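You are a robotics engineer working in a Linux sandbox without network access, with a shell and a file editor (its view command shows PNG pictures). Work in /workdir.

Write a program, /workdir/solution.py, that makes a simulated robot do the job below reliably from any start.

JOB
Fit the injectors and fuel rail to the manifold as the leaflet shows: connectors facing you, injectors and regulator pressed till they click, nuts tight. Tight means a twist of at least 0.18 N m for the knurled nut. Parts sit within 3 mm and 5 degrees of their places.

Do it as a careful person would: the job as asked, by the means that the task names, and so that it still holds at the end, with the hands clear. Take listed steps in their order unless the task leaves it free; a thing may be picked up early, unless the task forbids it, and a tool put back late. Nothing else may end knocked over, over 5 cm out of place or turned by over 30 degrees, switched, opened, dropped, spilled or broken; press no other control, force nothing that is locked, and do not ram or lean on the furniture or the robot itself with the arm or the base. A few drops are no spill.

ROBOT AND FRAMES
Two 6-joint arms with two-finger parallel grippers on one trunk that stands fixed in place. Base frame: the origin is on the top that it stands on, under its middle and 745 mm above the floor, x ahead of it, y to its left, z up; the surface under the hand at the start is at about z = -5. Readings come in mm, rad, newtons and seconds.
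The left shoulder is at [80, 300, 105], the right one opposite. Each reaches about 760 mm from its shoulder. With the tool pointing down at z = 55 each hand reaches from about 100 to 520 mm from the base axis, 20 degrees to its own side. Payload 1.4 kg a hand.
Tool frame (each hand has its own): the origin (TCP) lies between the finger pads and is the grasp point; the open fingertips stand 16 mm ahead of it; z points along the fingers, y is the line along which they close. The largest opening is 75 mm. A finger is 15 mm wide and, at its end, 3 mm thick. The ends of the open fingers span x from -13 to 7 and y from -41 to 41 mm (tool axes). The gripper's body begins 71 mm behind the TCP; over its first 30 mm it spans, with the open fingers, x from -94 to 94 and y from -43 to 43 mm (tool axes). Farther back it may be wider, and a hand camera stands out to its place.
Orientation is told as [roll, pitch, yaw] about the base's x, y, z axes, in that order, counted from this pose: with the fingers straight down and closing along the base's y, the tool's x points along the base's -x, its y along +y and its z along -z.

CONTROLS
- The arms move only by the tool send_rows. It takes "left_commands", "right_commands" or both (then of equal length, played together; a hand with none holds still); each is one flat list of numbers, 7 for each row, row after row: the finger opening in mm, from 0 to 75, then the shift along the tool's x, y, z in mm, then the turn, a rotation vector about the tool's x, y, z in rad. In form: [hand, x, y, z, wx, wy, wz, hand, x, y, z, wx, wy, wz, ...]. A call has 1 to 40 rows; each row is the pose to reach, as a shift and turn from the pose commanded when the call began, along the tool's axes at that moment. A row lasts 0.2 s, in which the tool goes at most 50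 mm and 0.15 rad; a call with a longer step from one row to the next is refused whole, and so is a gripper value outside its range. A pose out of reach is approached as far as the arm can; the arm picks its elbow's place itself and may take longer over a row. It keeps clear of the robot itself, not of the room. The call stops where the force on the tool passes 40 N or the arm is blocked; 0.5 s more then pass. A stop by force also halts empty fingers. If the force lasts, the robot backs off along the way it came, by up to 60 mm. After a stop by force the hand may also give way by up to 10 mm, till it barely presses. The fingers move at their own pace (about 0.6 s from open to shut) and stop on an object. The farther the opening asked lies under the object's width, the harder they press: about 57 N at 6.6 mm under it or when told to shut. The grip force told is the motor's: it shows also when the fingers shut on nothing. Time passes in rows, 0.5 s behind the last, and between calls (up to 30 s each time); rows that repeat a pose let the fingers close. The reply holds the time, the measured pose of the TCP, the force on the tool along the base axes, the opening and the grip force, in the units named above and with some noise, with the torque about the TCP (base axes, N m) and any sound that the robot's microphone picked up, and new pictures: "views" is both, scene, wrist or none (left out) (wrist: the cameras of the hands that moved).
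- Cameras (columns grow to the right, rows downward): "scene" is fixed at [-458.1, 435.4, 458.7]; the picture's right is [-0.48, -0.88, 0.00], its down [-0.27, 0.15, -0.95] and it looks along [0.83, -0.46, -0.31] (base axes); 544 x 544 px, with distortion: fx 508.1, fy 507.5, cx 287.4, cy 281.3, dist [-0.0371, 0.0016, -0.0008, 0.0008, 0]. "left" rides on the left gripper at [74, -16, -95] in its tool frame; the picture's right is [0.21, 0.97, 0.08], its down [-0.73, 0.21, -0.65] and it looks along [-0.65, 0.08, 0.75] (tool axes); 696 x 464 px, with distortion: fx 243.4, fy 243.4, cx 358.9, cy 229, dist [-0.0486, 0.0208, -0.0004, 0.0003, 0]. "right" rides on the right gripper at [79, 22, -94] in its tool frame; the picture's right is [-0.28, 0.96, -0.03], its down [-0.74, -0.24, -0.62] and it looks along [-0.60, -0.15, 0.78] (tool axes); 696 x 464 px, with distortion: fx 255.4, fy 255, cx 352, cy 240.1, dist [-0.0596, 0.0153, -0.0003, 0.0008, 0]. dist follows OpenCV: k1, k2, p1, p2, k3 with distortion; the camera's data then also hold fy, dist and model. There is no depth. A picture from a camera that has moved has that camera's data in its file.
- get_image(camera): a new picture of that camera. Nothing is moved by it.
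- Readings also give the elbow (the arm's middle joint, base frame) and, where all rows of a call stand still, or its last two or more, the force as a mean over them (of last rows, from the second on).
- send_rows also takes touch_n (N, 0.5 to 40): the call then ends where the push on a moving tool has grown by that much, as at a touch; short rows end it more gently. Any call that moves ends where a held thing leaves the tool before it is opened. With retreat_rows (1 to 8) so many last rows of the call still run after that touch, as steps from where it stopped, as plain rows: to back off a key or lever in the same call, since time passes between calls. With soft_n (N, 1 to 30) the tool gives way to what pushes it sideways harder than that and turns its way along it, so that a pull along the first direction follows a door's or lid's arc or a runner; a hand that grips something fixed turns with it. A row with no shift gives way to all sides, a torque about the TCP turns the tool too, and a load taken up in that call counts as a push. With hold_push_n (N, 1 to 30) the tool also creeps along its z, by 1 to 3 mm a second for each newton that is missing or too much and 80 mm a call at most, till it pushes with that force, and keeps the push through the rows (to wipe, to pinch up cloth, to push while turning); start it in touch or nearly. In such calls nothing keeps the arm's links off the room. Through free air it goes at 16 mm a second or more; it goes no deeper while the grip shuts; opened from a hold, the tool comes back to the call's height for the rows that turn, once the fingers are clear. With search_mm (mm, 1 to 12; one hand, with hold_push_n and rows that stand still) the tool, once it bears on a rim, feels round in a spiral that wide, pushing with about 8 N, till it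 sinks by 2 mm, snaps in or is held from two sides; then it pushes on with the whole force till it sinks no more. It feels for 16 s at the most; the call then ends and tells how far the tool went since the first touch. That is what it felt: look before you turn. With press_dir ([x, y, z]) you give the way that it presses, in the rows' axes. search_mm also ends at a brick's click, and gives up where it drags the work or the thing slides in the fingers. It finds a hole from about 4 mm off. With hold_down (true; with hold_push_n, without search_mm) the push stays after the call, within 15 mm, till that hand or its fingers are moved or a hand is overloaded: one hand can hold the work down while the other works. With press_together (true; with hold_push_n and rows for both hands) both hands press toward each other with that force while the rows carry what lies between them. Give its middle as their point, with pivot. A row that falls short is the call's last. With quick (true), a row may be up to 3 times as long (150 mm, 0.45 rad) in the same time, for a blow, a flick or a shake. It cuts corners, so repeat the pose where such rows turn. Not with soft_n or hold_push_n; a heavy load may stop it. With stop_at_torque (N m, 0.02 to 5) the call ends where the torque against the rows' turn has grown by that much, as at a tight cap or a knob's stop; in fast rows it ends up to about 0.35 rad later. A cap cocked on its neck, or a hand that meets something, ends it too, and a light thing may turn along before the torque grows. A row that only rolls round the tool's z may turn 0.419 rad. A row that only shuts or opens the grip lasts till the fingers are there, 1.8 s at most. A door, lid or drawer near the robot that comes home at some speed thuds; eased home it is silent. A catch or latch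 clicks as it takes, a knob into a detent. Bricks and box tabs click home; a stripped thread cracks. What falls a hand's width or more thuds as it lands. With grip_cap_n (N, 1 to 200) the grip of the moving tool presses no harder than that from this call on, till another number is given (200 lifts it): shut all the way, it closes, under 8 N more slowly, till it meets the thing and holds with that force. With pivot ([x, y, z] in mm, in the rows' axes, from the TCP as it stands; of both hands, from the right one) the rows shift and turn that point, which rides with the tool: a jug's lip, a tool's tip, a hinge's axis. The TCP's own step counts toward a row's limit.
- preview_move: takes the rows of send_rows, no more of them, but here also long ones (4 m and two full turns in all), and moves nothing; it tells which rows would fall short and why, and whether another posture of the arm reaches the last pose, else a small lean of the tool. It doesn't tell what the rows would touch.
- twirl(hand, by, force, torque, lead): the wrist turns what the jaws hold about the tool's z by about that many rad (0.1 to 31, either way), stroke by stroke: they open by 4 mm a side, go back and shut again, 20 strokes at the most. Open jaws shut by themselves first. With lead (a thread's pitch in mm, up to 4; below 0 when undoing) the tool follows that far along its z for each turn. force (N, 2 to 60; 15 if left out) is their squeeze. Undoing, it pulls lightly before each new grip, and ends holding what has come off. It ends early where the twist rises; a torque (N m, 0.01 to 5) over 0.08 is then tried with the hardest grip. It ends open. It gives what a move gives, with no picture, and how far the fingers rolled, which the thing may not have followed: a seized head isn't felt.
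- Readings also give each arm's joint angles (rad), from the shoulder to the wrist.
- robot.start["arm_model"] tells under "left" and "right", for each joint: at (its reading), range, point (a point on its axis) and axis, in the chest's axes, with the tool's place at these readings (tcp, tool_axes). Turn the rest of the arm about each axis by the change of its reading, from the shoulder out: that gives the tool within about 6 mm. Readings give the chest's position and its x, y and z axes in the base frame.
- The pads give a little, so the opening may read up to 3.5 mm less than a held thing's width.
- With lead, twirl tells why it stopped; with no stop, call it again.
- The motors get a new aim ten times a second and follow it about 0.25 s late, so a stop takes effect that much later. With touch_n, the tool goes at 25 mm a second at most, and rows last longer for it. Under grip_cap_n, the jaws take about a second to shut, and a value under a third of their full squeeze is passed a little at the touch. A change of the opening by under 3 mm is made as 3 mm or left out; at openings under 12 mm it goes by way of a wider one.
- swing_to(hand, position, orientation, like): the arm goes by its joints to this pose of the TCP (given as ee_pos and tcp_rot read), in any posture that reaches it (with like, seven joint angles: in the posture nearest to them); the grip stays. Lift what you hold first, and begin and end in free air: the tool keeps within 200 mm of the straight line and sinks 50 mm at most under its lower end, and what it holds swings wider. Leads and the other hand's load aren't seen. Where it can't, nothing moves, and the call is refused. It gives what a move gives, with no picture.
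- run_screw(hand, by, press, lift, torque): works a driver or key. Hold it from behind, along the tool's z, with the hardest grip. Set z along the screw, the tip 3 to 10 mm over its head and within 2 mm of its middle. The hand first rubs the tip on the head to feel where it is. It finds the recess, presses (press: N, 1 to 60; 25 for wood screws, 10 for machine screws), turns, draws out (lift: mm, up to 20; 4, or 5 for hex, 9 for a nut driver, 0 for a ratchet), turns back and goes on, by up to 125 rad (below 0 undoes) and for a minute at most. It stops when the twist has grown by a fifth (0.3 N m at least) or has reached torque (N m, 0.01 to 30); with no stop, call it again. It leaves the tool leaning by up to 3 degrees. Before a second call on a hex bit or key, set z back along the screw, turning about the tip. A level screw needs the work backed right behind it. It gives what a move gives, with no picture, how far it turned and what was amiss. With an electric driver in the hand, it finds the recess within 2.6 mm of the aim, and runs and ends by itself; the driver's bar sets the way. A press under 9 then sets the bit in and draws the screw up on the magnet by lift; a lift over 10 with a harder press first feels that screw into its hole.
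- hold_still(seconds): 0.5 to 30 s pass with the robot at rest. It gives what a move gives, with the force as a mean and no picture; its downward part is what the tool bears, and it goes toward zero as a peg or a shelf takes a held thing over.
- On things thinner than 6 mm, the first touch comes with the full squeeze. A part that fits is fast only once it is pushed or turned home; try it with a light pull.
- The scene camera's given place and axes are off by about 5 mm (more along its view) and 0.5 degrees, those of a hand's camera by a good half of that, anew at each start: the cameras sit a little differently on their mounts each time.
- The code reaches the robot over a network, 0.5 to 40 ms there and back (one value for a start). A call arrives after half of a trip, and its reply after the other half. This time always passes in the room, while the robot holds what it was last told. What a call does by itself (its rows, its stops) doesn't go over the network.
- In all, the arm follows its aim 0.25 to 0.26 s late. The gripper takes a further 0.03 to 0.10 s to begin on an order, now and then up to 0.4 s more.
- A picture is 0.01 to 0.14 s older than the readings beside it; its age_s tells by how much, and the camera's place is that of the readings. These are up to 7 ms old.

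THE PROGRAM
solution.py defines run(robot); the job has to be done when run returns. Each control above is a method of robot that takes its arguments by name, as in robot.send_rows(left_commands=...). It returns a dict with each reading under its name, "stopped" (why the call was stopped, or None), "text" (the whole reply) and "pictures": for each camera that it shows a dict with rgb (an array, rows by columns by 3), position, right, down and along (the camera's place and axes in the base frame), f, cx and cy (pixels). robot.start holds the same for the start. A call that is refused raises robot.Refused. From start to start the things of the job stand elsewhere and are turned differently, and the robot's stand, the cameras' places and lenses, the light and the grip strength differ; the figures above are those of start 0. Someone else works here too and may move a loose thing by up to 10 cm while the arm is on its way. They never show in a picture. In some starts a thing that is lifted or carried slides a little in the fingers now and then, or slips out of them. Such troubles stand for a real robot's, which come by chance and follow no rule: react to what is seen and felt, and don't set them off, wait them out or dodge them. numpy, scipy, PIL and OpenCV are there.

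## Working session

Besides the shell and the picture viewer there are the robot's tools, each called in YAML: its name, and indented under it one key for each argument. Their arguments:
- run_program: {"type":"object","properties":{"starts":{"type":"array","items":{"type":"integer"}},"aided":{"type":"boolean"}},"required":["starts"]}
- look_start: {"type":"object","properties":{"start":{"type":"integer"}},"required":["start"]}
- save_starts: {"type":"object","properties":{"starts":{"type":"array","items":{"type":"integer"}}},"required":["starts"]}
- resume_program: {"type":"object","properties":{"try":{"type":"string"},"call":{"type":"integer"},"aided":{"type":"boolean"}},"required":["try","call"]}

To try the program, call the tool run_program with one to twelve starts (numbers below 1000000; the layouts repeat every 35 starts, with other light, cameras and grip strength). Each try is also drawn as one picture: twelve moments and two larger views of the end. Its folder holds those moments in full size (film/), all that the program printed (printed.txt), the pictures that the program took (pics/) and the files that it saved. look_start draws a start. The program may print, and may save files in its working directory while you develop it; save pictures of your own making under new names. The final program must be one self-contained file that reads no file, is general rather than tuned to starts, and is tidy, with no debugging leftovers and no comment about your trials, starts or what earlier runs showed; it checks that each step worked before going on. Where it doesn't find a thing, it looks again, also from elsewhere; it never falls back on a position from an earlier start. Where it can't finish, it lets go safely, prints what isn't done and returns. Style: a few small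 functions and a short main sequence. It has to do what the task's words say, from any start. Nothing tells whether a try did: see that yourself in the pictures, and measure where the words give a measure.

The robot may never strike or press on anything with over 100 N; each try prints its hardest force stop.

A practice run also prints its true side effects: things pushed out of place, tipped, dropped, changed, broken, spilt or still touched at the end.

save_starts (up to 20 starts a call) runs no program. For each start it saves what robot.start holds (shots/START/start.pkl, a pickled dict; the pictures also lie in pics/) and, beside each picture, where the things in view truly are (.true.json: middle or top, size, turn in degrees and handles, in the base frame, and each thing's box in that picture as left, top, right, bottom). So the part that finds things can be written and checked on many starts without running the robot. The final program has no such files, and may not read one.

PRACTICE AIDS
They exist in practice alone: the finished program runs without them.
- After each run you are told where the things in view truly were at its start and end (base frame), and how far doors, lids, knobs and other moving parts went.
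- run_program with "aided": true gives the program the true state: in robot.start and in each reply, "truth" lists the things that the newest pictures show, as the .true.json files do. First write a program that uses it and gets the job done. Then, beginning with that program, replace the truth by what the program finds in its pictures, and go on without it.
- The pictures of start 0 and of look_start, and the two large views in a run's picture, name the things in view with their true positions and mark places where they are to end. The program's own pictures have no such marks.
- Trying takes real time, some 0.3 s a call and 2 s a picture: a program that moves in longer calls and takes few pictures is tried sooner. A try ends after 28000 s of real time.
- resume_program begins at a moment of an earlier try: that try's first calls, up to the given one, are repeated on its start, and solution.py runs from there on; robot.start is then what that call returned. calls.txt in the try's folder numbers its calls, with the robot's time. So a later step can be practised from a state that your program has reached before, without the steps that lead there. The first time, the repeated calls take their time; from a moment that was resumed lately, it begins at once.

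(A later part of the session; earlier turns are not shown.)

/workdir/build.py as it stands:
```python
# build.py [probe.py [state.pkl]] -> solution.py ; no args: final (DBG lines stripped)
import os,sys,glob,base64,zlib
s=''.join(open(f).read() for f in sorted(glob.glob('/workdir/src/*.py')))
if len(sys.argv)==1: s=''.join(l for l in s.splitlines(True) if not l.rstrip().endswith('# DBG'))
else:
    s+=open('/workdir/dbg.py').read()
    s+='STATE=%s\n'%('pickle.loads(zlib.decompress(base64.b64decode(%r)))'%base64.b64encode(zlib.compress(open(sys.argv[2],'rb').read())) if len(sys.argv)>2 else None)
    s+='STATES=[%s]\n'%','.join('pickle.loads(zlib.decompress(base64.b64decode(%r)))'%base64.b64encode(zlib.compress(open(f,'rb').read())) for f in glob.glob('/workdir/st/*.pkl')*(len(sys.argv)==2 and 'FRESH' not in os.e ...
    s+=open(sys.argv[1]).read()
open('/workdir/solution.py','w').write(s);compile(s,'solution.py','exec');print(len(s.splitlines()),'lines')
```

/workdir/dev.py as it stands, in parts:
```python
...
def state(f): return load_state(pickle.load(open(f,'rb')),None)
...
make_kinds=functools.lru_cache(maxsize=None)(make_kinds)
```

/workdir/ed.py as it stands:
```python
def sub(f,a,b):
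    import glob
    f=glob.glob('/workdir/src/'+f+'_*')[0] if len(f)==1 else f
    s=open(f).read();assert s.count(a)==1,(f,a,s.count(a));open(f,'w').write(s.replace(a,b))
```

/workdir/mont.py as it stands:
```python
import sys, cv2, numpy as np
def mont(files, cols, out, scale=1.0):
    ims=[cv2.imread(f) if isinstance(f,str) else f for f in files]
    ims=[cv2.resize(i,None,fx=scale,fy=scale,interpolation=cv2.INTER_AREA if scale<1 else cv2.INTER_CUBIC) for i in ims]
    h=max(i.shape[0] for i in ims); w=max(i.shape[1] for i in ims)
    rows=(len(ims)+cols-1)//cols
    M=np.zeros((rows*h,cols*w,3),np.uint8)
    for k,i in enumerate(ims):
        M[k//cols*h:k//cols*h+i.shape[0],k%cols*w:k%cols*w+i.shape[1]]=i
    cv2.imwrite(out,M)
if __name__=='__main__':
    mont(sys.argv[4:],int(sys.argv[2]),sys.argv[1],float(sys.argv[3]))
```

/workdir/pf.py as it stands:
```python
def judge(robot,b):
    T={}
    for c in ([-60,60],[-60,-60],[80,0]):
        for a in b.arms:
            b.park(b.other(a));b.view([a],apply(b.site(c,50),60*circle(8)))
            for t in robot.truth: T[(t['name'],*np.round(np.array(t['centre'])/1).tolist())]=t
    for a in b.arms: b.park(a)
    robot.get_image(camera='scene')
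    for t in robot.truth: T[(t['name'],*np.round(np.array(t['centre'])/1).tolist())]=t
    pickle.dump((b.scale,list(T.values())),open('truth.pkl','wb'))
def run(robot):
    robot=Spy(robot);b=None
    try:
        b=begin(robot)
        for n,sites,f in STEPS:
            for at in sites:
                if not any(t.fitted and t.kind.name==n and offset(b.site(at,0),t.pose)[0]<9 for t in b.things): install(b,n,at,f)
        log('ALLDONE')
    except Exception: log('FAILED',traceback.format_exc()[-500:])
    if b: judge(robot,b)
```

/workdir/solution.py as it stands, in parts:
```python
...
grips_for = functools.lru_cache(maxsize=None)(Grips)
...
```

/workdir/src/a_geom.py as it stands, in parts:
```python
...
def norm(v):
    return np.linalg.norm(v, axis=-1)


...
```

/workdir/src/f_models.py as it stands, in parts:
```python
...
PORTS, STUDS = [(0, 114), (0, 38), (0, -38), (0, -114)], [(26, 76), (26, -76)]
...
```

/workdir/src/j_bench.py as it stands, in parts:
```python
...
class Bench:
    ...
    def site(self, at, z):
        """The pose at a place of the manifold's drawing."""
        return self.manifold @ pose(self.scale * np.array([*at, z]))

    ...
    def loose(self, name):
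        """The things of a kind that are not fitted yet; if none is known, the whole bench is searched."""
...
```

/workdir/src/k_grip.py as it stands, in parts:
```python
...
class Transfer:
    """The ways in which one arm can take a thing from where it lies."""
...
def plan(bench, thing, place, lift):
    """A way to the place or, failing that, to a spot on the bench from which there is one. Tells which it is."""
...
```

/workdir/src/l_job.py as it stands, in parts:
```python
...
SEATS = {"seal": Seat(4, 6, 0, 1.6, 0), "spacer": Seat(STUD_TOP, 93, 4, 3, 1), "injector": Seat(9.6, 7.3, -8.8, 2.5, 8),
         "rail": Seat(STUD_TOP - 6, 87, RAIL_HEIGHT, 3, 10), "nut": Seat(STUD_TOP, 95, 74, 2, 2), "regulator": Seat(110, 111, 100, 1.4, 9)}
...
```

```bash
cd /workdir && cat src/l_job.py dbg.py lg; cat a5.py; cat dev.py
```

```text
# ---------------------------------------------------------------- fitting the parts

# Heights in the manifold's drawing: of the seat's rim, below which the part has entered, and of its end place;
# then how far off the middle it may be when it has entered, and the push with which it is set in.
Seat = collections.namedtuple("Seat", "rim entered end play push")
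SEATS = {"seal": Seat(4, 6, 0, 1.6, 0), "spacer": Seat(STUD_TOP, 93, 4, 3, 1), "injector": Seat(9.6, 7.3, -8.8, 2.5, 8),
         "rail": Seat(STUD_TOP - 6, 87, RAIL_HEIGHT, 3, 10), "nut": Seat(STUD_TOP, 95, 74, 2, 2), "regulator": Seat(110, 111, 100, 1.4, 9)}
TIGHT = 0.32


def offset(site, t):
    """How far a pose is off a site: sideways, upward, by tilt and by turn."""
    local = inverse(site) @ t
    return norm(local[:2, 3]), local[2, 3], np.arccos(min(local[2, 2], 1)), np.arctan2(local[1, 0], local[0, 0])


def inspect(bench, arm, thing):
    """Measures with both cameras where a thing is on the manifold."""
    pictures = bench.view([arm, bench.other(arm)], apply(thing.pose, thing.kind.shape.skin(7)), [thing])
    if not bench.refit(thing, [bench.register(picture) for picture in pictures], tumbled=True):
        raise Moved(f"the {thing.kind.name} is not where it was put")


def watch(bench, arm):
    """Brings the other hand's camera to where it sees the held thing, from another side than this hand's."""
    points = apply(arm.held, arm.part.kind.shape.skin(7) * [1.15, 1.15, 1])
    bench.view([bench.other(arm)], points[points[:, 2] < np.median(points[:, 2])], [arm.part],
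               apply(arm.tool, [arm.mount[:3, 3], 999 * Y]))


def feel_in(bench, arm, goal, seat):
    """Lowers the held thing into the mouth of its seat; if it lands on the rim, measures and tries again."""
    rim, entered = (np.array(seat[:2]) - seat.end) * bench.scale
    for attempt in range(12):
        if arm.settle(shifted(goal, (rim + 9) * Z) @ inverse(arm.grip), 2, arm.grip[:3, 3]) > 5:
            break
        if attempt % 4 == 0:
            watch(bench, arm)
        sight(bench, arm)
        if not attempt: save_state(bench, 'over ' + arm.part.kind.name)  # DBG
        tool = shifted(goal, RANDOM.normal(size=3) * [1, 1, 0] * min(0.15 * attempt, 0.8)) @ inverse(arm.grip)
        arm.settle(shifted(tool, (rim + 3.5) * Z), 1.1, arm.grip[:3, 3], 3, 3)
        before = (arm.held - goal)[:3, 3] - rim * Z  # DBG
        arm.trace(shifted(tool, (entered - 4) * Z), speed=1.5)
        felt = (arm.held - goal)[:3, 3] - rim * Z  # DBG
        if seat.push and offset(goal, arm.held)[1] < entered + 1:
            sight(bench, arm)
        aside, height, _, _ = offset(goal, arm.held)
        log('    feel', before, '->', felt, 'seen', (arm.held - goal)[:3, 3] - rim * Z, arm.reply[arm.name + '_ft_force'], true(arm.part, arm))  # DBG
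        if aside < seat.play and height < entered:
            return
        arm.rise(rim + 6 - height)
    raise Mishap(f"the {arm.part.kind.name} doesn't go in")


def press(arm, force, point, tool=None):
    """Goes down to a tool pose while it presses at a point, and eases off again. Tells whether it clicked."""
    tool = arm.tool if tool is None else tool
    arm.trace(shifted(tool, -Z), speed=(norm((tool - arm.tool)[:3, 3]) + 1) / 12, lean=arm.lean(-force * Z, point))
    clicked = arm.heard_click()
    log('    press', force, (arm.tool - tool)[:3, 3], arm.reply[arm.name + '_ft_force'], clicked)  # DBG
    arm.play(np.linspace(arm.aim, arm.motors + arm.bias, 5)[1:])
    return clicked or arm.heard_click()


def set_in(bench, thing, site):
    """Brings a thing to its site and sets it in far enough to stay there."""
    seat = SEATS[thing.kind.name]
    arm, goal = bring(bench, thing, site, (seat.rim - seat.end) * bench.scale + 18)
    for _ in range(4):
        feel_in(bench, arm, goal, seat)
        if seat.push:
            bench.park(bench.other(arm))
            thing.fast = press(arm, seat.push, goal[:3, 3], goal @ inverse(arm.grip))
        if not seat.push or thing.fast or offset(site, arm.held)[1] < (seat.rim - 2.5 - seat.end) * bench.scale:
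            let_go(arm)
            return arm
    raise Mishap(f"the {thing.kind.name} can't be pushed in")


def reach(bench, thing, force=0.0, turn=0.0):
    """Brings a hand over a thing that it can press with the force and turn. Returns arm, hold, tool and possible turn."""
    ways, step = [], YAWS[1] * np.sign(turn)
    for arm in bench.arms:
        transfer = Transfer(bench, arm, thing, thing.pose)
        q = np.nan_to_num(arm.joints_for(thing.pose @ transfer.grips.tools))
        lean = -force * arm.jacobian(q, thing.middle)[..., 2, :] / STIFFNESS / 1000
        costs = worst = transfer.taking + 3 * norm(lean) + 30 * np.maximum(0.02 - arm.margin(q + lean), 0)
        for count in range(min(int(np.ceil(abs(turn) / YAWS[1])), 28) + 1):
            worst = np.maximum(worst, np.roll(costs, -count * int(np.sign(turn)), -1))
            total = worst + norm((q - arm.joints) * LEVERS) / 1000 + 3 * max(abs(turn) - abs(count * step), 0)
            best = np.unravel_index(total.argmin(), total.shape)
            ways.append((total[best], arm, best[0], transfer.grips.tools[best], min(turn, count * step, key=abs)))
    cost, arm, hold, tool, turn = min(ways, key=lambda way: way[0])
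    if np.isinf(cost):
        raise Mishap(f"no hand can get at the {thing.kind.name}")
    log('  reach', thing.kind.name, '%.2f' % cost, arm.name, 'hold', hold, 'pitch %.0f' % np.degrees(np.arctan2(tool[2, 0], -tool[2, 2])), 'turn %.0f' % np.degrees(turn))  # DBG
    bench.approach(arm, thing.pose @ tool, HOVER, grips_for(thing.kind, bench.scale).openings[hold])
    bench.register(arm.look())
    return arm, hold, tool, turn


def push_seal(bench, thing, site):
    """Pushes a seal that lies on its ring down into it, with the fingertips."""
    thing.pose = shifted(site, 3 * Z)
    arm, _, tool, _ = reach(bench, thing, 20)
    arm.opening = 4
    arm.settle(shifted(thing.pose @ tool, 11 * Z), 1.2)
    press(arm, 18, thing.middle, thing.pose @ tool)
    thing.pose = shifted(site, Z)
    arm.rise(HOVER)
    return arm


def close_on(bench, thing, site, force, turn):
    """Grips a thing that stands in its seat. Returns the arm, its pose with the thing upright, and the possible turn."""
    leaning, (_, height, _, yaw) = thing.pose, offset(site, thing.pose)
    thing.pose = site @ pose(height * Z, about(Z, yaw))
    arm, _, tool, turn = reach(bench, thing, force, turn)
    near = pose((leaning @ tool)[:3, 3], (thing.pose @ tool)[:3, :3])
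    arm.settle(shifted(near, 20 * Z), 1.5)
    arm.settle(near, 1.5, tries=2, speed=5)
    arm.set_jaws(0)
    return arm, thing.pose @ tool, turn


def swivel(arm, tool, site, first, last):
    """Takes the hand round a site's axis, between two angles counted from a tool pose."""
    angles = np.linspace(first, last, 2 + int(abs(last - first) / 0.12))[1:]
    tools = site @ pose(axes=about(Z, angles)) @ inverse(site) @ tool
    arm.trace(*tools, speed=44)
    return tools[-1]


def click_in(bench, thing, site):
    """Turns a thing in its seat the right way round, and then presses it till it clicks."""
    _, height, _, yaw = offset(site, thing.pose)
    wanted, home = 0 if thing.kind.round or abs(yaw) < 0.03 else -yaw, thing.fast and height < 1.5
    arm, tool, turn = close_on(bench, thing, site, 0 if home else 28, wanted)
    if turn:
        tool = swivel(arm, tool, site, 0, turn)
        thing.pose = thing.pose @ pose(axes=about(Z, turn))
    if turn == wanted and not home:
        thing.fast = any(press(arm, force, site[:3, 3], shifted(tool, -height * Z)) for force in (15, 22, 28, 34)) or thing.fast
        thing.pose = shifted(thing.pose, -height * Z)
    arm.set_jaws(arm.width + 14)
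    arm.rise(HOVER)
    return arm


def widest_stroke(bench, arm, nut):
    """The widest turn that an arm can give a nut in one go, and the tool pose midway through it."""
    step, width = np.radians(2.5), grips_for(nut.kind, bench.scale).widths[0]
    yaws, pitches = step * np.arange(-72, 72), step * np.arange(-18, 4)[:, None]
    tools = nut.pose @ pose(8.5 * bench.scale * Z, about(Z, yaws) @ about(Y, pitches) @ DOWN) @ pose([-0.5, 0, -16])
    runs = 1 * np.isfinite(tool_costs(arm, tools, width, width + 6, sum(bench.screens(nut), Shape()), 8))
    for k in range(1, len(yaws)):
        runs[:, k] *= runs[:, k - 1] + 1
    pitch, last = np.unravel_index((runs - 7 * abs(pitches)).argmax(), runs.shape)
    return step * (runs[pitch, last] - 1), arm, tools[pitch, last - runs[pitch, last] // 2]


def screw_down(bench, nut, site):
    """Runs a nut some turns down its stud, in short strokes beside the rail, or until it is tight."""
    height, width = offset(site, nut.pose)[1], grips_for(nut.kind, bench.scale).widths[0]
    nut.pose = shifted(site, max(height - 4, -1) * Z)
    stroke, arm, tool = max((widest_stroke(bench, arm, nut) for arm in bench.arms), key=lambda way: way[0])
    if stroke < 0.15:
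        raise Mishap("no hand can turn the nut")
    log('  stroke %.1f' % height, arm.name, np.degrees([stroke, np.arccos(-tool[2, 2])]))  # DBG
    bench.approach(arm, tool, 35, width + 7)
    bench.register(arm.look())
    above, angle = shifted(tool, 8 * Z) @ pose(-6 * Z), 0
    arm.settle(above, 1.5)
    arm.settle(tool, 1.5, tries=2, speed=5)
    for _ in range(int(22 / stroke)):
        arm.learn(swivel(arm, tool, site, angle, stroke / 2), 0.25)
        miss = arm.tool[:3, 3] + 16 * arm.tool[:3, 2] - tool[:3, 3] - 16 * tool[:3, 2]  # DBG
        arm.set_jaws(0, 30 if height > 6.5 else 200)
        angle = stroke * RANDOM.uniform(-0.15, 0.2)
        swivel(arm, tool, site, stroke / 2, angle)
        nut.fast = arm.width > width - 5 and arm.reply[arm.name + "_torque"][2] > TIGHT
        log('      s', miss, arm.width, arm.reply[arm.name + '_finger_force'], arm.reply[arm.name + '_torque'])  # DBG
        if not nut.fast:
            swivel(arm, tool, site, angle, angle := -stroke / 2)
        arm.set_jaws(width + 6)
        if nut.fast:
            break
    swivel(arm, tool, site, angle, 0)
    arm.trace(above @ pose(axes=about(Y, -0.05)), shifted(above, 20 * Z) @ pose(axes=about(Y, -0.15)))
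    return arm


def recover(bench, thing, mishap):
    """Puts back what a hand still holds, gets the hands clear, and looks for a thing that is lost."""
    log('MISHAP', mishap, [f.name for f in traceback.extract_tb(mishap.__traceback__)][1:], true(thing))  # DBG
    save_state(bench, 'mishap')  # DBG
    thing.mishaps += 1
    lost = isinstance(mishap, Moved) or any(arm.part and arm.width < 4 for arm in bench.arms)
    if bench.latest and not lost and not isinstance(mishap, Hemmed):
        bench.latest[0].shunned.append(bench.latest[1])
    for arm in bench.arms:
        with contextlib.suppress(Mishap):
            if arm.part and arm.width > 4:
                arm.rise(HOVER)
                put_down(bench, arm, arm.part.pose)
        with contextlib.suppress(Mishap):
            if arm.part:
                lost = True
                let_go(arm)
            elif min(clearance(arm, arm.joints[None], arm.width, sum(bench.screens(), Shape()))) < 10:
                arm.set_jaws(arm.width + 8)
                arm.rise(HOVER)
    if lost:
        bench.things.remove(thing)
        bench.search(thing.middle)


def in_the_way(bench, thing, site, hemmed):
    """The nearest other loose part that lies at the site or, if the thing is hemmed in, beside it."""
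    room = thing.shape if hemmed else thing.kind.shape.moved(site)
    gaps = {other: room.gap(apply(other.pose, other.kind.skin), 60).min() for other in bench.things
            if other is not thing and not other.fitted and other.kind.name in SEATS}
    return min((other for other in gaps if gaps[other] < (60 if hemmed else 15)),
               key=lambda other: gaps[other] + 25 * other.mishaps, default=None)


def sits(thing, site):
    aside, height, tilt, yaw = offset(site, thing.pose)
    log('  inspect', thing.kind.name, 'aside %.1f height %.1f tilt %.1f yaw %.1f' % (aside, height, 57.3 * tilt, 57.3 * yaw), thing.fast, true(thing))  # DBG
    near = abs(height) < 2.8 if thing.fast else abs(height) < 1.5 and thing.kind.name in ("seal", "spacer", "rail")
    return near and aside < 2.5 and tilt < 0.07 and (thing.kind.round or abs(yaw) < 0.045)


def install(bench, name, at, finish):
    """Works at one site until a part is seen to sit there as it should."""
    seat, hemmed, entered = SEATS[name], None, False
    site = bench.site(at, seat.end)
    for arm in bench.arms:
        arm.shunned.clear()
    for _ in range(24):
        thing = min(bench.loose(name), key=lambda thing: (way := norm((thing.pose - site)[:3, 3])) + 200 * thing.mishaps * (way > 20))
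        aside, height, tilt, _ = offset(site, thing.pose)
        entered = (aside < (9 if thing.fast else 4 if seat.push else 3) and tilt < (0.2 if entered else 0.42)
                   and height < (seat.entered - seat.end) * bench.scale + 1)
        blocker = None if entered else in_the_way(bench, thing, site, hemmed is thing)
        try:
            if blocker:
                set_aside(bench, blocker)
            else:
                inspect(bench, (finish if entered else set_in)(bench, thing, site), thing)
                thing.fitted = sits(thing, site)
                save_state(bench, ('done ' if thing.fitted else 'seen ') + name)  # DBG
            hemmed = None
        except Mishap as mishap:
            hemmed = thing if isinstance(mishap, Hemmed) else None
            recover(bench, blocker or thing, mishap)
        if thing.fitted:
            return
    raise Mishap(f"a {name} could not be fitted")


STEPS = [("seal", PORTS, push_seal), ("spacer", STUDS, set_in), ("injector", PORTS, click_in), ("rail", [(0, 0)], click_in),
         ("nut", STUDS, screw_down), ("regulator", [SOCKET], click_in)]


def run(robot):
    left, bench = [(name, at, finish) for name, sites, finish in STEPS for at in sites], None
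    try:
        bench = Bench([Arm(robot, name) for name in ("left", "right")])
        while left:
            install(bench, *left[0])
            del left[0]
    except Mishap as mishap:
        print(f"Stopped, as {mishap}. Not fitted: {', '.join(step[0] for step in left)}.")
    for arm in bench.arms if bench else ():
        bench.park(arm)

import pickle,time,os,base64,zlib,traceback
OUT=open('out.txt','w');CALLS=[0,0.0];T0=time.time();NS=[0];os.makedirs('s',exist_ok=True)
import collections
def log(*a): print('%d %.0f'%tuple(CALLS),*a,file=OUT,flush=True)
np.set_printoptions(suppress=True,linewidth=200,precision=2)
def slim(r): return {k:v for k,v in r.items() if k!='pictures'}
def pack(p,tag='',**kw): return dict(tag=tag,hand=p.arm.name,errors=p.arm.errors.copy(),foot=p.arm.foot,told_mount=p.arm.told_mount,gains=getattr(p.arm,'gains',None),jpg=cv2.imencode('.jpg',p.rgb,[1,97,cv2.IMWRITE_JPEG_SAMPLING_FACTOR,cv2.IMWRITE_JPEG_SAMPLING_FACTOR_444])[1],**{k:v for k,v in p.__dict__.items() if k in('opening','lens','distortion','motors','lag','pose','tool','joints')},**kw)
LOG=[]
def keep(p,tag,**kw): LOG.append(pack(p,tag,**kw));return p
def dump(robot,**kw): pickle.dump((slim(robot.start),LOG,kw),open('log.pkl','wb'))
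def vcrop(p,c,size,out=330,up=Z,gain=1.):
    z=unit(c-p.eye);x=unit(np.cross(z,up));y=np.cross(z,x);g=np.linspace(-size/2,size/2,out);U,V=np.meshgrid(g,g)
    uv=p.project(c+U[...,None]*x+V[...,None]*y).astype(np.float32);im=cv2.remap(p.rgb[...,::-1],uv[...,0],uv[...,1],cv2.INTER_CUBIC)
    if gain!=1: im=(255*(im/255.)**(1/gain)).astype(np.uint8)
    def f(P):
        d=np.asarray(P,float)-p.eye;d=d*(norm(c-p.eye)/(d@z))[...,None];return (np.stack([d@x,d@y],-1)/size+.5)*(out-1)
    return im,f
def snap(tag,kind,t,pictures,screens=()):
    ims=[];c=apply(t,[(kind.skin.min(0)+kind.skin.max(0))/2])[0]
    for p in pictures[:4]:
        im,f=vcrop(p,c,2*kind.radius+40,520 if kind.name=='rail' else 260,up=Z+.01*X,gain=1.2)
        for u in f(outline(kind.shape,t,p,screens)[0]): cv2.circle(im,tuple((np.clip(u,-999,999)*16).astype(int)),10,(255,0,255),-1,cv2.LINE_AA,4)
        cv2.putText(im,'%d %s %s'%(CALLS[0],tag,p.arm.name[0]),(3,14),0,.5,(0,255,255),1,cv2.LINE_AA);ims.append(im)
    if ims: cv2.imwrite('s/%04d_%s.jpg'%(CALLS[0],tag),np.hstack(ims))
    if KEEP: pickle.dump((kind.name,t,[pack(p) for p in pictures]),open('s/%04d_%s.pkl'%(CALLS[0],tag),'wb'))
KEEP=True
STD=('stops so','t:','left_','right_','chest ','left joints','right joints')
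class Spy:
    def __init__(s,robot): s.r=robot;s.start=robot.start;s.Refused=robot.Refused;s.truth=[]
    def __getattr__(s,n):
        f=getattr(s.r,n)
        def g(**k):
            try: r=f(**k)
            except s.Refused as e: log('!! refused',n,e);raise
            CALLS[0]+=1;CALLS[1]=r.get('t',CALLS[1]);s.truth=r.get('truth') or s.truth
            x=[l for l in r['text'].split('\n') if l and not l.startswith(STD)]
            if (x or r.get('stopped')) and n!='get_image': log('!!',n,r.get('stopped'),' | '.join(x)[:400])
            return r
        return g
def save_state(b,tag=''):
    S=dict(call=CALLS[0],manifold=b.manifold,scale=b.scale,fixed=[f.solids for f in b.fixed[1:3]],things=[(t.kind.name,{k:v for k,v in t.__dict__.items() if k!='kind'}) for t in b.things],
           arms=[dict({k:v for k,v in a.__dict__.items() if k not in('robot','reply','part')},part=b.things.index(a.part) if a.part else None,reply={k:v for k,v in a.reply.items() if k.startswith(('left_','right_'))}) for a in b.arms])
    pickle.dump(S,open('s/%04d_state.pkl'%CALLS[0],'wb'));log('== state',tag,'cpu %.0f real %.0f'%(time.process_time(),time.time()-T0))
def load_state(S,robot):
    b=Bench.__new__(Bench);b.manifold,b.scale=S['manifold'],S['scale'];b.kinds=make_kinds(b.scale);b.block=MANIFOLD.moved(scale=b.scale)
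    b.fixed=[b.block.moved(b.manifold),*map(Shape,S['fixed']),TRUNK];b.things=[];b.arms=[];b.latest=None;CALLS[0]=S['call']
    for n,d in S['things']: t=Thing(b.kinds[n],d['pose']);t.__dict__.update(d);b.things.append(t)
    for d in S['arms']:
        a=Arm.__new__(Arm);a.shunned=[];a.__dict__.update(d);a.robot=robot;a.part=None if d['part'] is None else b.things[d['part']];b.arms.append(a)
        if robot: a.hear(robot.start)
    return b
def tr(robot,name,near=None):
    L=[t for t in robot.truth if name in t['name']]
    if near is not None: L=sorted(L,key=lambda t:norm(np.array(t['centre'])-near))[:1]
    return [(t['centre'],'tilt',t['tilt'],'yaw',t['yaw'],t['foot_top_z']) for t in L]
def shot(b,tag,c,size=70,arms=None):
    ims=[vcrop(a.look(),c,size,260,up=Z+.01*X,gain=1.2)[0] for a in arms or b.arms];cv2.putText(ims[0],'%d %s'%(CALLS[0],tag),(3,14),0,.5,(0,255,255),1,cv2.LINE_AA);cv2.imwrite('s/%04d_%s.jpg'%(CALLS[0],tag),np.hstack(ims))
ROBOT=[None]
def begin(robot):
    ROBOT[0]=robot
    if STATE: return load_state(STATE,robot)
    arms=[Arm(robot,n) for n in('left','right')]
    for S in STATES:
        if all(abs(d['told_mount']-a.told_mount).max()<.6 for d,a in zip(S['arms'],arms)):
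            for a in arms: a.glide([a.aim-[0,.25,0,0,0,0]],opening=0);a.recall_aim();a.glide([PARK])
            n=CALLS[0];b=load_state(S,robot);CALLS[0]=n
            for a in b.arms: a.hear(arms[1].reply)
            return b
    b=Bench(arms);save_state(b,'survey');dump(robot);LOG.clear();return b
def true(thing,arm=None):
    c=apply(arm.tool@arm.grip,[thing.kind.middle])[0] if arm and arm.part else thing.middle
    return tr(ROBOT[0],dict(injector='orange',rail='fuel',regulator='pressure').get(thing.kind.name,thing.kind.name),c) if ROBOT[0] else ''
#!/bin/bash
grep -v 'None stops so far' runs/$1/out.txt | awk -v a=${A:-0} '$1+0>=a || $1+0==0' | grep -E "${2:-MISHAP|!!|Error|Mishap}" | sed -E "s/'//g; s/\.0\b//g; s/ +/ /g; s/\[ /[/g; s/,//g; s/\(the readings.*//; s/; the commanded.*//" | cut -c1-${W:-170} | head -n ${N:-30}
from dev import *
import resource
def around(b,th): return th.middle,th.pose[:3,2],[(o.kind.name,round(th.shape.gap(apply(o.pose,o.kind.skin),60).min())) for o in b.things if o is not th and th.shape.gap(apply(o.pose,o.kind.skin),60).min()<60],[round(f.gap(apply(th.pose,th.kind.skin),200).min()) for f in b.fixed]
if __name__=='__main__':
  for f,n,at in[('032_start5/s/0320','injector',PORTS[0]),('032_start0/s/0372','injector',PORTS[0]),('032_start1/s/0505','injector',PORTS[3]),('032_start2/s/0352','injector',PORTS[0]),('032_start13/s/0237','seal',PORTS[2])]:
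    b=state('runs/%s_state.pkl'%f);print('==',f)
    for th in b.loose(n):
        t=time.time();s=SEATS[n]
        try: plan(b,th,b.site(at,s.end),(s.rim-s.end)*b.scale+18)
        except Mishap as e: print(e,*around(b,th),'local',apply(inverse(b.manifold),[th.middle])[0]/b.scale)
        print('   %.1f s %d MB'%(time.time()-t,resource.getrusage(0).ru_maxrss/1000))
import os;os.environ.setdefault('OPENBLAS_NUM_THREADS','1')
import glob,pickle,sys,json,time,os
for _f in sorted(glob.glob('/workdir/src/*.py')): exec(compile(open(_f).read(),_f,'exec'))
from mont import mont
_d=os.getcwd();os.makedirs('/tmp/dev',exist_ok=True);os.chdir('/tmp/dev');exec(compile(open('/workdir/dbg.py').read(),'dbg.py','exec'));os.chdir(_d);OUT=sys.stdout
def snap(*a,**k): pass
np.set_printoptions(suppress=True,linewidth=200,precision=2)
class FakeRobot:
    def __init__(s,st): s.start=st
def load_log(d):
    st,LOG,kw=pickle.load(open(d if d.endswith('pkl') else d+'/log.pkl','rb'));arms={}
    for h in('left','right'):
        a=Arm.__new__(Arm);Chain.__init__(a,st,h);a.name=h;a.reply=st;a.part=a.grip=None;a.opening=0;a.hear(st);a.home=a.motors;a.shunned=[];arms[h]=a
    P=[]
    for l in LOG:
        p=unpack(l,arms[l['hand']]);p.arm.told_mount=l['told_mount'];p.arm.assume(np.r_[l['errors'],[0]*3][:30]);p.arm.foot=l.get('foot',p.arm.foot);P.append(p)
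    return st,arms,P,kw
def vcrop(p,c,size,out=330,up=Z,gain=1.):
    z=unit(c-p.eye);x=unit(np.cross(z,up));y=np.cross(z,x);g=np.linspace(-size/2,size/2,out);U,V=np.meshgrid(g,g)
    uv=p.project(c+U[...,None]*x+V[...,None]*y).astype(np.float32);im=cv2.remap(p.rgb[...,::-1],uv[...,0],uv[...,1],cv2.INTER_CUBIC)
    if gain!=1: im=(255*(im/255.)**(1/gain)).astype(np.uint8)
    def f(P):
        d=np.asarray(P,float)-p.eye;d=d*(norm(c-p.eye)/(d@z))[...,None];return (np.stack([d@x,d@y],-1)/size+.5)*(out-1)
    return im,f
def dline(im,a,b,col): cv2.line(im,tuple((np.clip(a,-2e3,2e3)*16).astype(int)),tuple((np.clip(b,-2e3,2e3)*16).astype(int)),col,1,cv2.LINE_AA,4)
def wire(im,f,shape,T,col):
    for c in shape.solids:
        h=ConvexHull(c);uv=f(apply(T,c))
        for k,s in enumerate(h.simplices):
            for m,nb in enumerate(h.neighbors[k]):
                if nb>k and h.equations[k,:3]@h.equations[nb,:3]<.9: a,b=np.delete(s,m);dline(im,uv[a],uv[b],col)
def show(shape,t,views,size=110,out=260,screens=(),gain=1.2,c=None):
    ims=[];c=apply(t,[np.vstack(shape.solids).mean(0)])[0] if c is None else c
    for p in views:
        im,f=vcrop(p,c,size,out,up=Z+.01*X,gain=gain);w=outline(shape,t,p,screens)[0]
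        for u in f(w): cv2.circle(im,tuple((u*16).astype(int)),12,(255,0,255),-1,cv2.LINE_AA,4)
        ims.append(im)
    return ims
def setup(s):
    st,arms,P,kw=load_log(f'sv/{s}.pkl');P=[p for p in P if p.tag=='cal'];M,sc=pickle.load(open(f'sv/m{s}.pkl','rb'));balance_colours(arms.values(),P,M,sc)
    return arms,P,M,sc,kw
def plot(series,w=390,h=260,lim=None,title=''):
    im=np.full((h,w,3),255,np.uint8);lo,hi=lim or (min(np.nanmin(s) for s in series),max(np.nanmax(s) for s in series));hi+=1e-9
    for s,c in zip(series,[(0,0,0),(0,0,220),(0,160,0),(220,0,0),(200,0,200),(0,160,200)]):
        p=np.c_[np.linspace(5,w-5,len(s)),h-8-(np.array(s)-lo)/(hi-lo)*(h-28)];cv2.polylines(im,[(p*16).astype(np.int32)],False,c,1,cv2.LINE_AA,4)
    cv2.putText(im,'%s %.2f..%.2f'%(title,lo,hi),(4,14),0,.45,(0,0,0),1,cv2.LINE_AA);im[-1]=im[:,-1]=0;return im
def unpack(l,arm):
    p=Picture.__new__(Picture);p.__dict__.update(l);p.arm=arm
    if 'jpg' in l: p.rgb=cv2.imdecode(l['jpg'],1)
    return p
def fake_bench(s):
    arms,P,M,sc,kw=setup(s);b=Bench.__new__(Bench);b.arms=list(arms.values());b.manifold,b.scale=M,sc;b.kinds=make_kinds(sc);b.block=MANIFOLD.moved(scale=sc)
    b.fixed=[b.block.moved(M),find_leaflet(kw['pts'],M),find_neighbours(P),TRUNK];b.things=[Thing(b.kinds[n],t) for n,f in pickle.load(open(f'sv/f{s}.pkl','rb')).items() for t in f]
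    for a in b.arms: a.aim=a.motors=PARK.copy();a.aim_known=True;a.bias=np.zeros(6);a.reply={a.name+'_gripper_width':0.}
    return b
def load_snap(f,b):
    n,t,L=pickle.load(open(f,'rb'));return b.kinds[n],t,[unpack(l,[a for a in b.arms if a.name==l['hand']][0]) for l in L]
def state(f): return load_state(pickle.load(open(f,'rb')),None)
def to_truth(b,s):
    from t1 import truth
    A=[];B=[];T=truth(s)
    for th in b.things:
        if th.kind.name in('seal','nut','spacer'):
            c=apply(th.pose,[(th.kind.skin.min(0)+th.kind.skin.max(0))/2])[0];L=[t['centre'] for t in T if th.kind.name in t['name']]
            u=min(L,key=lambda u:norm(u-c))
            if norm(u-c)<45: A.append(c);B.append(u)
    A=np.array(A);B=np.array(B);R=Rotation.align_vectors(B-B.mean(0),A-A.mean(0))[0].as_matrix();W=pose(B.mean(0)-R@A.mean(0),R);return W,apply(W,A)-B
def snaps(run,tag,name):
    S=sorted(glob.glob(f'runs/{run}/s/*_state.pkl'));cache={}
    for f in sorted(glob.glob(f'runs/{run}/s/*_{tag}.pkl')):
        c=int(os.path.basename(f)[:4])
        if pickle.load(open(f,'rb'))[0]!=name: continue
        g=([s for s in S if int(os.path.basename(s)[:4])<=c] or S)[-1 if any(int(os.path.basename(s)[:4])<=c for s in S) else 0]
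        if g not in cache: cache={g:state(g)}
        b=cache[g];yield (c,b,*load_snap(f,b))
make_kinds=functools.lru_cache(maxsize=None)(make_kinds)
```

```bash
cd /workdir && cat > a8.py <<'E'
import resource
def m(t): print(t,resource.getrusage(0).ru_maxrss//1000)
from dev import *
m('import')
k=make_kinds(1.0);m('kinds')
b=state('runs/032_start5/s/0320_state.pkl');m('state')
th=b.loose('injector')[0]
grips_for(th.kind,b.scale);m('grips')
t=Transfer(b,b.arms[0],th,th.pose,True);m('transfer')
s=SEATS['injector'];plan(b,th,b.site(PORTS[0],s.end),(s.rim-s.end)*b.scale+18);m('plan')
for n in SEATS: grips_for(b.kinds[n],b.scale);m(n)
E
python3 a8.py; free -m
```

```text
import 97
kinds 685
state 764
grips 764
transfer 764
320 0 plan injector [572.73 367.59  10.24] relay 2.83 left hold 1 pitch -120 [ 337.96 -144.49   10.59]
plan 764
seal 764
spacer 764
injector 764
rail 764
nut 764
regulator 764
               total        used        free      shared  buff/cache   available
Mem:            3984         337        3513          13         359        3647
Swap:              0           0           0
```

```bash
cd /workdir && cat > e.py <<'E'
from ed import sub
sub('e','''            for a, b, c in corners[ConvexHull(corners).simplices]:
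                n = int(2 * norm(np.array([a - b, b - c, c - a])).max() / spacing) + 2
                u, v = np.triu_indices(n + 1)
                points.append(a + np.outer(u / n, b - a) + np.outer(1 - v / n, c - a))
''','''            for triangle in corners[ConvexHull(corners).simplices]:
                counts = (2 * norm(triangle[[1, 2, 0]] - triangle[[2, 0, 1]]) / spacing).astype(int) + 3
                tip, a, b = triangle[np.argsort(counts)]
                points.append(np.linspace(tip, np.linspace(a, b, counts.min()), counts.max()).reshape(-1, 3))
''')
E
PYTHONPATH=. python3 e.py; time python3 a8.py; time python3 a5.py
```

```text
import 97
kinds 140
state 153
grips 153
transfer 153
320 0 plan injector [572.73 367.59  10.24] relay 2.83 left hold 1 pitch -120 [ 337.96 -144.49   10.59]
plan 153
seal 153
spacer 153
injector 153
rail 153
nut 153
regulator 153
== 032_start5/s/0320
320 0 plan injector [572.73 367.59  10.24] relay 2.83 left hold 1 pitch -120 [ 337.96 -144.49   10.59]
   8.6 s 144 MB
320 0 plan injector [201.21 259.35  11.09] relay 2.61 left hold 1 pitch 90 [177.92 225.15  10.59]
   3.6 s 144 MB
320 0 plan injector [292.67 366.93  10.75] direct 1.25 left hold 0 pitch 45 [412.24 204.73  35.59]
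   0.6 s 144 MB
320 0 plan injector [390.16 358.89  11.01] relay 6.80 left hold 4 pitch -112 [ 348.72 -188.49   10.59]
   2.4 s 144 MB
== 032_start0/s/0372
372 0 plan injector [287.46 147.59  11.36] direct 1.71 right hold 0 pitch 53 [385.56  54.21  35.08]
   5.6 s 150 MB
372 0 plan injector [358.17 116.44  11.12] relay 8.06 left hold 6 pitch 90 [220.79 -82.59  10.37]
   3.2 s 150 MB
372 0 plan injector [214.51 122.27  10.16] direct 1.62 left hold 0 pitch 53 [385.56  54.21  35.08]
   0.9 s 150 MB
372 0 plan injector [453.82 167.95  10.51] direct 2.26 left hold 0 pitch 68 [385.56  54.21  35.08]
   0.4 s 150 MB
== 032_start1/s/0505
505 0 plan injector [141.39 305.81  11.27] direct 1.13 right hold 0 pitch 38 [ 391.28 -147.38   34.34]
   5.5 s 152 MB
== 032_start2/s/0352
352 0 plan injector [446.43 111.11   9.42] direct 1.34 left hold 0 pitch 45 [372.26 -68.53  34.41]
   5.8 s 154 MB
352 0 plan injector [182.86 -21.19   9.79] direct 1.46 right hold 0 pitch 53 [372.26 -68.53  34.41]
   0.8 s 154 MB
352 0 plan injector [468.56  10.99  13.67] relay 2.18 right hold 0 pitch -120 [245.78  22.22  10.26]
   3.8 s 154 MB
352 0 plan injector [390.85 -11.41  17.5 ] relay 3.92 left hold 2 pitch 112 [216.61  70.5   10.26]
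   3.1 s 154 MB
== 032_start13/s/0237
237 0 plan seal [280.27 366.24   5.26] relay 0.00 left hold 0 pitch 0 [155.72 -31.11   0.  ]
   19.5 s 170 MB
no hand can take the seal [ 371.67 -162.04   46.99] [-0.3   0.11  0.95] [] [-6, 166, 200, 200] local [  0.34 -38.46   1.64]
   1.0 s 170 MB
real	0m22.971s
user	0m22.748s
sys	0m0.124s

real	1m8.010s
user	1m7.404s
sys	0m0.207s
```

```bash
cd /workdir && rm st/0.pkl st/2.pkl && FRESH=1 python3 build.py pf.py
```

```text
1843 lines
```

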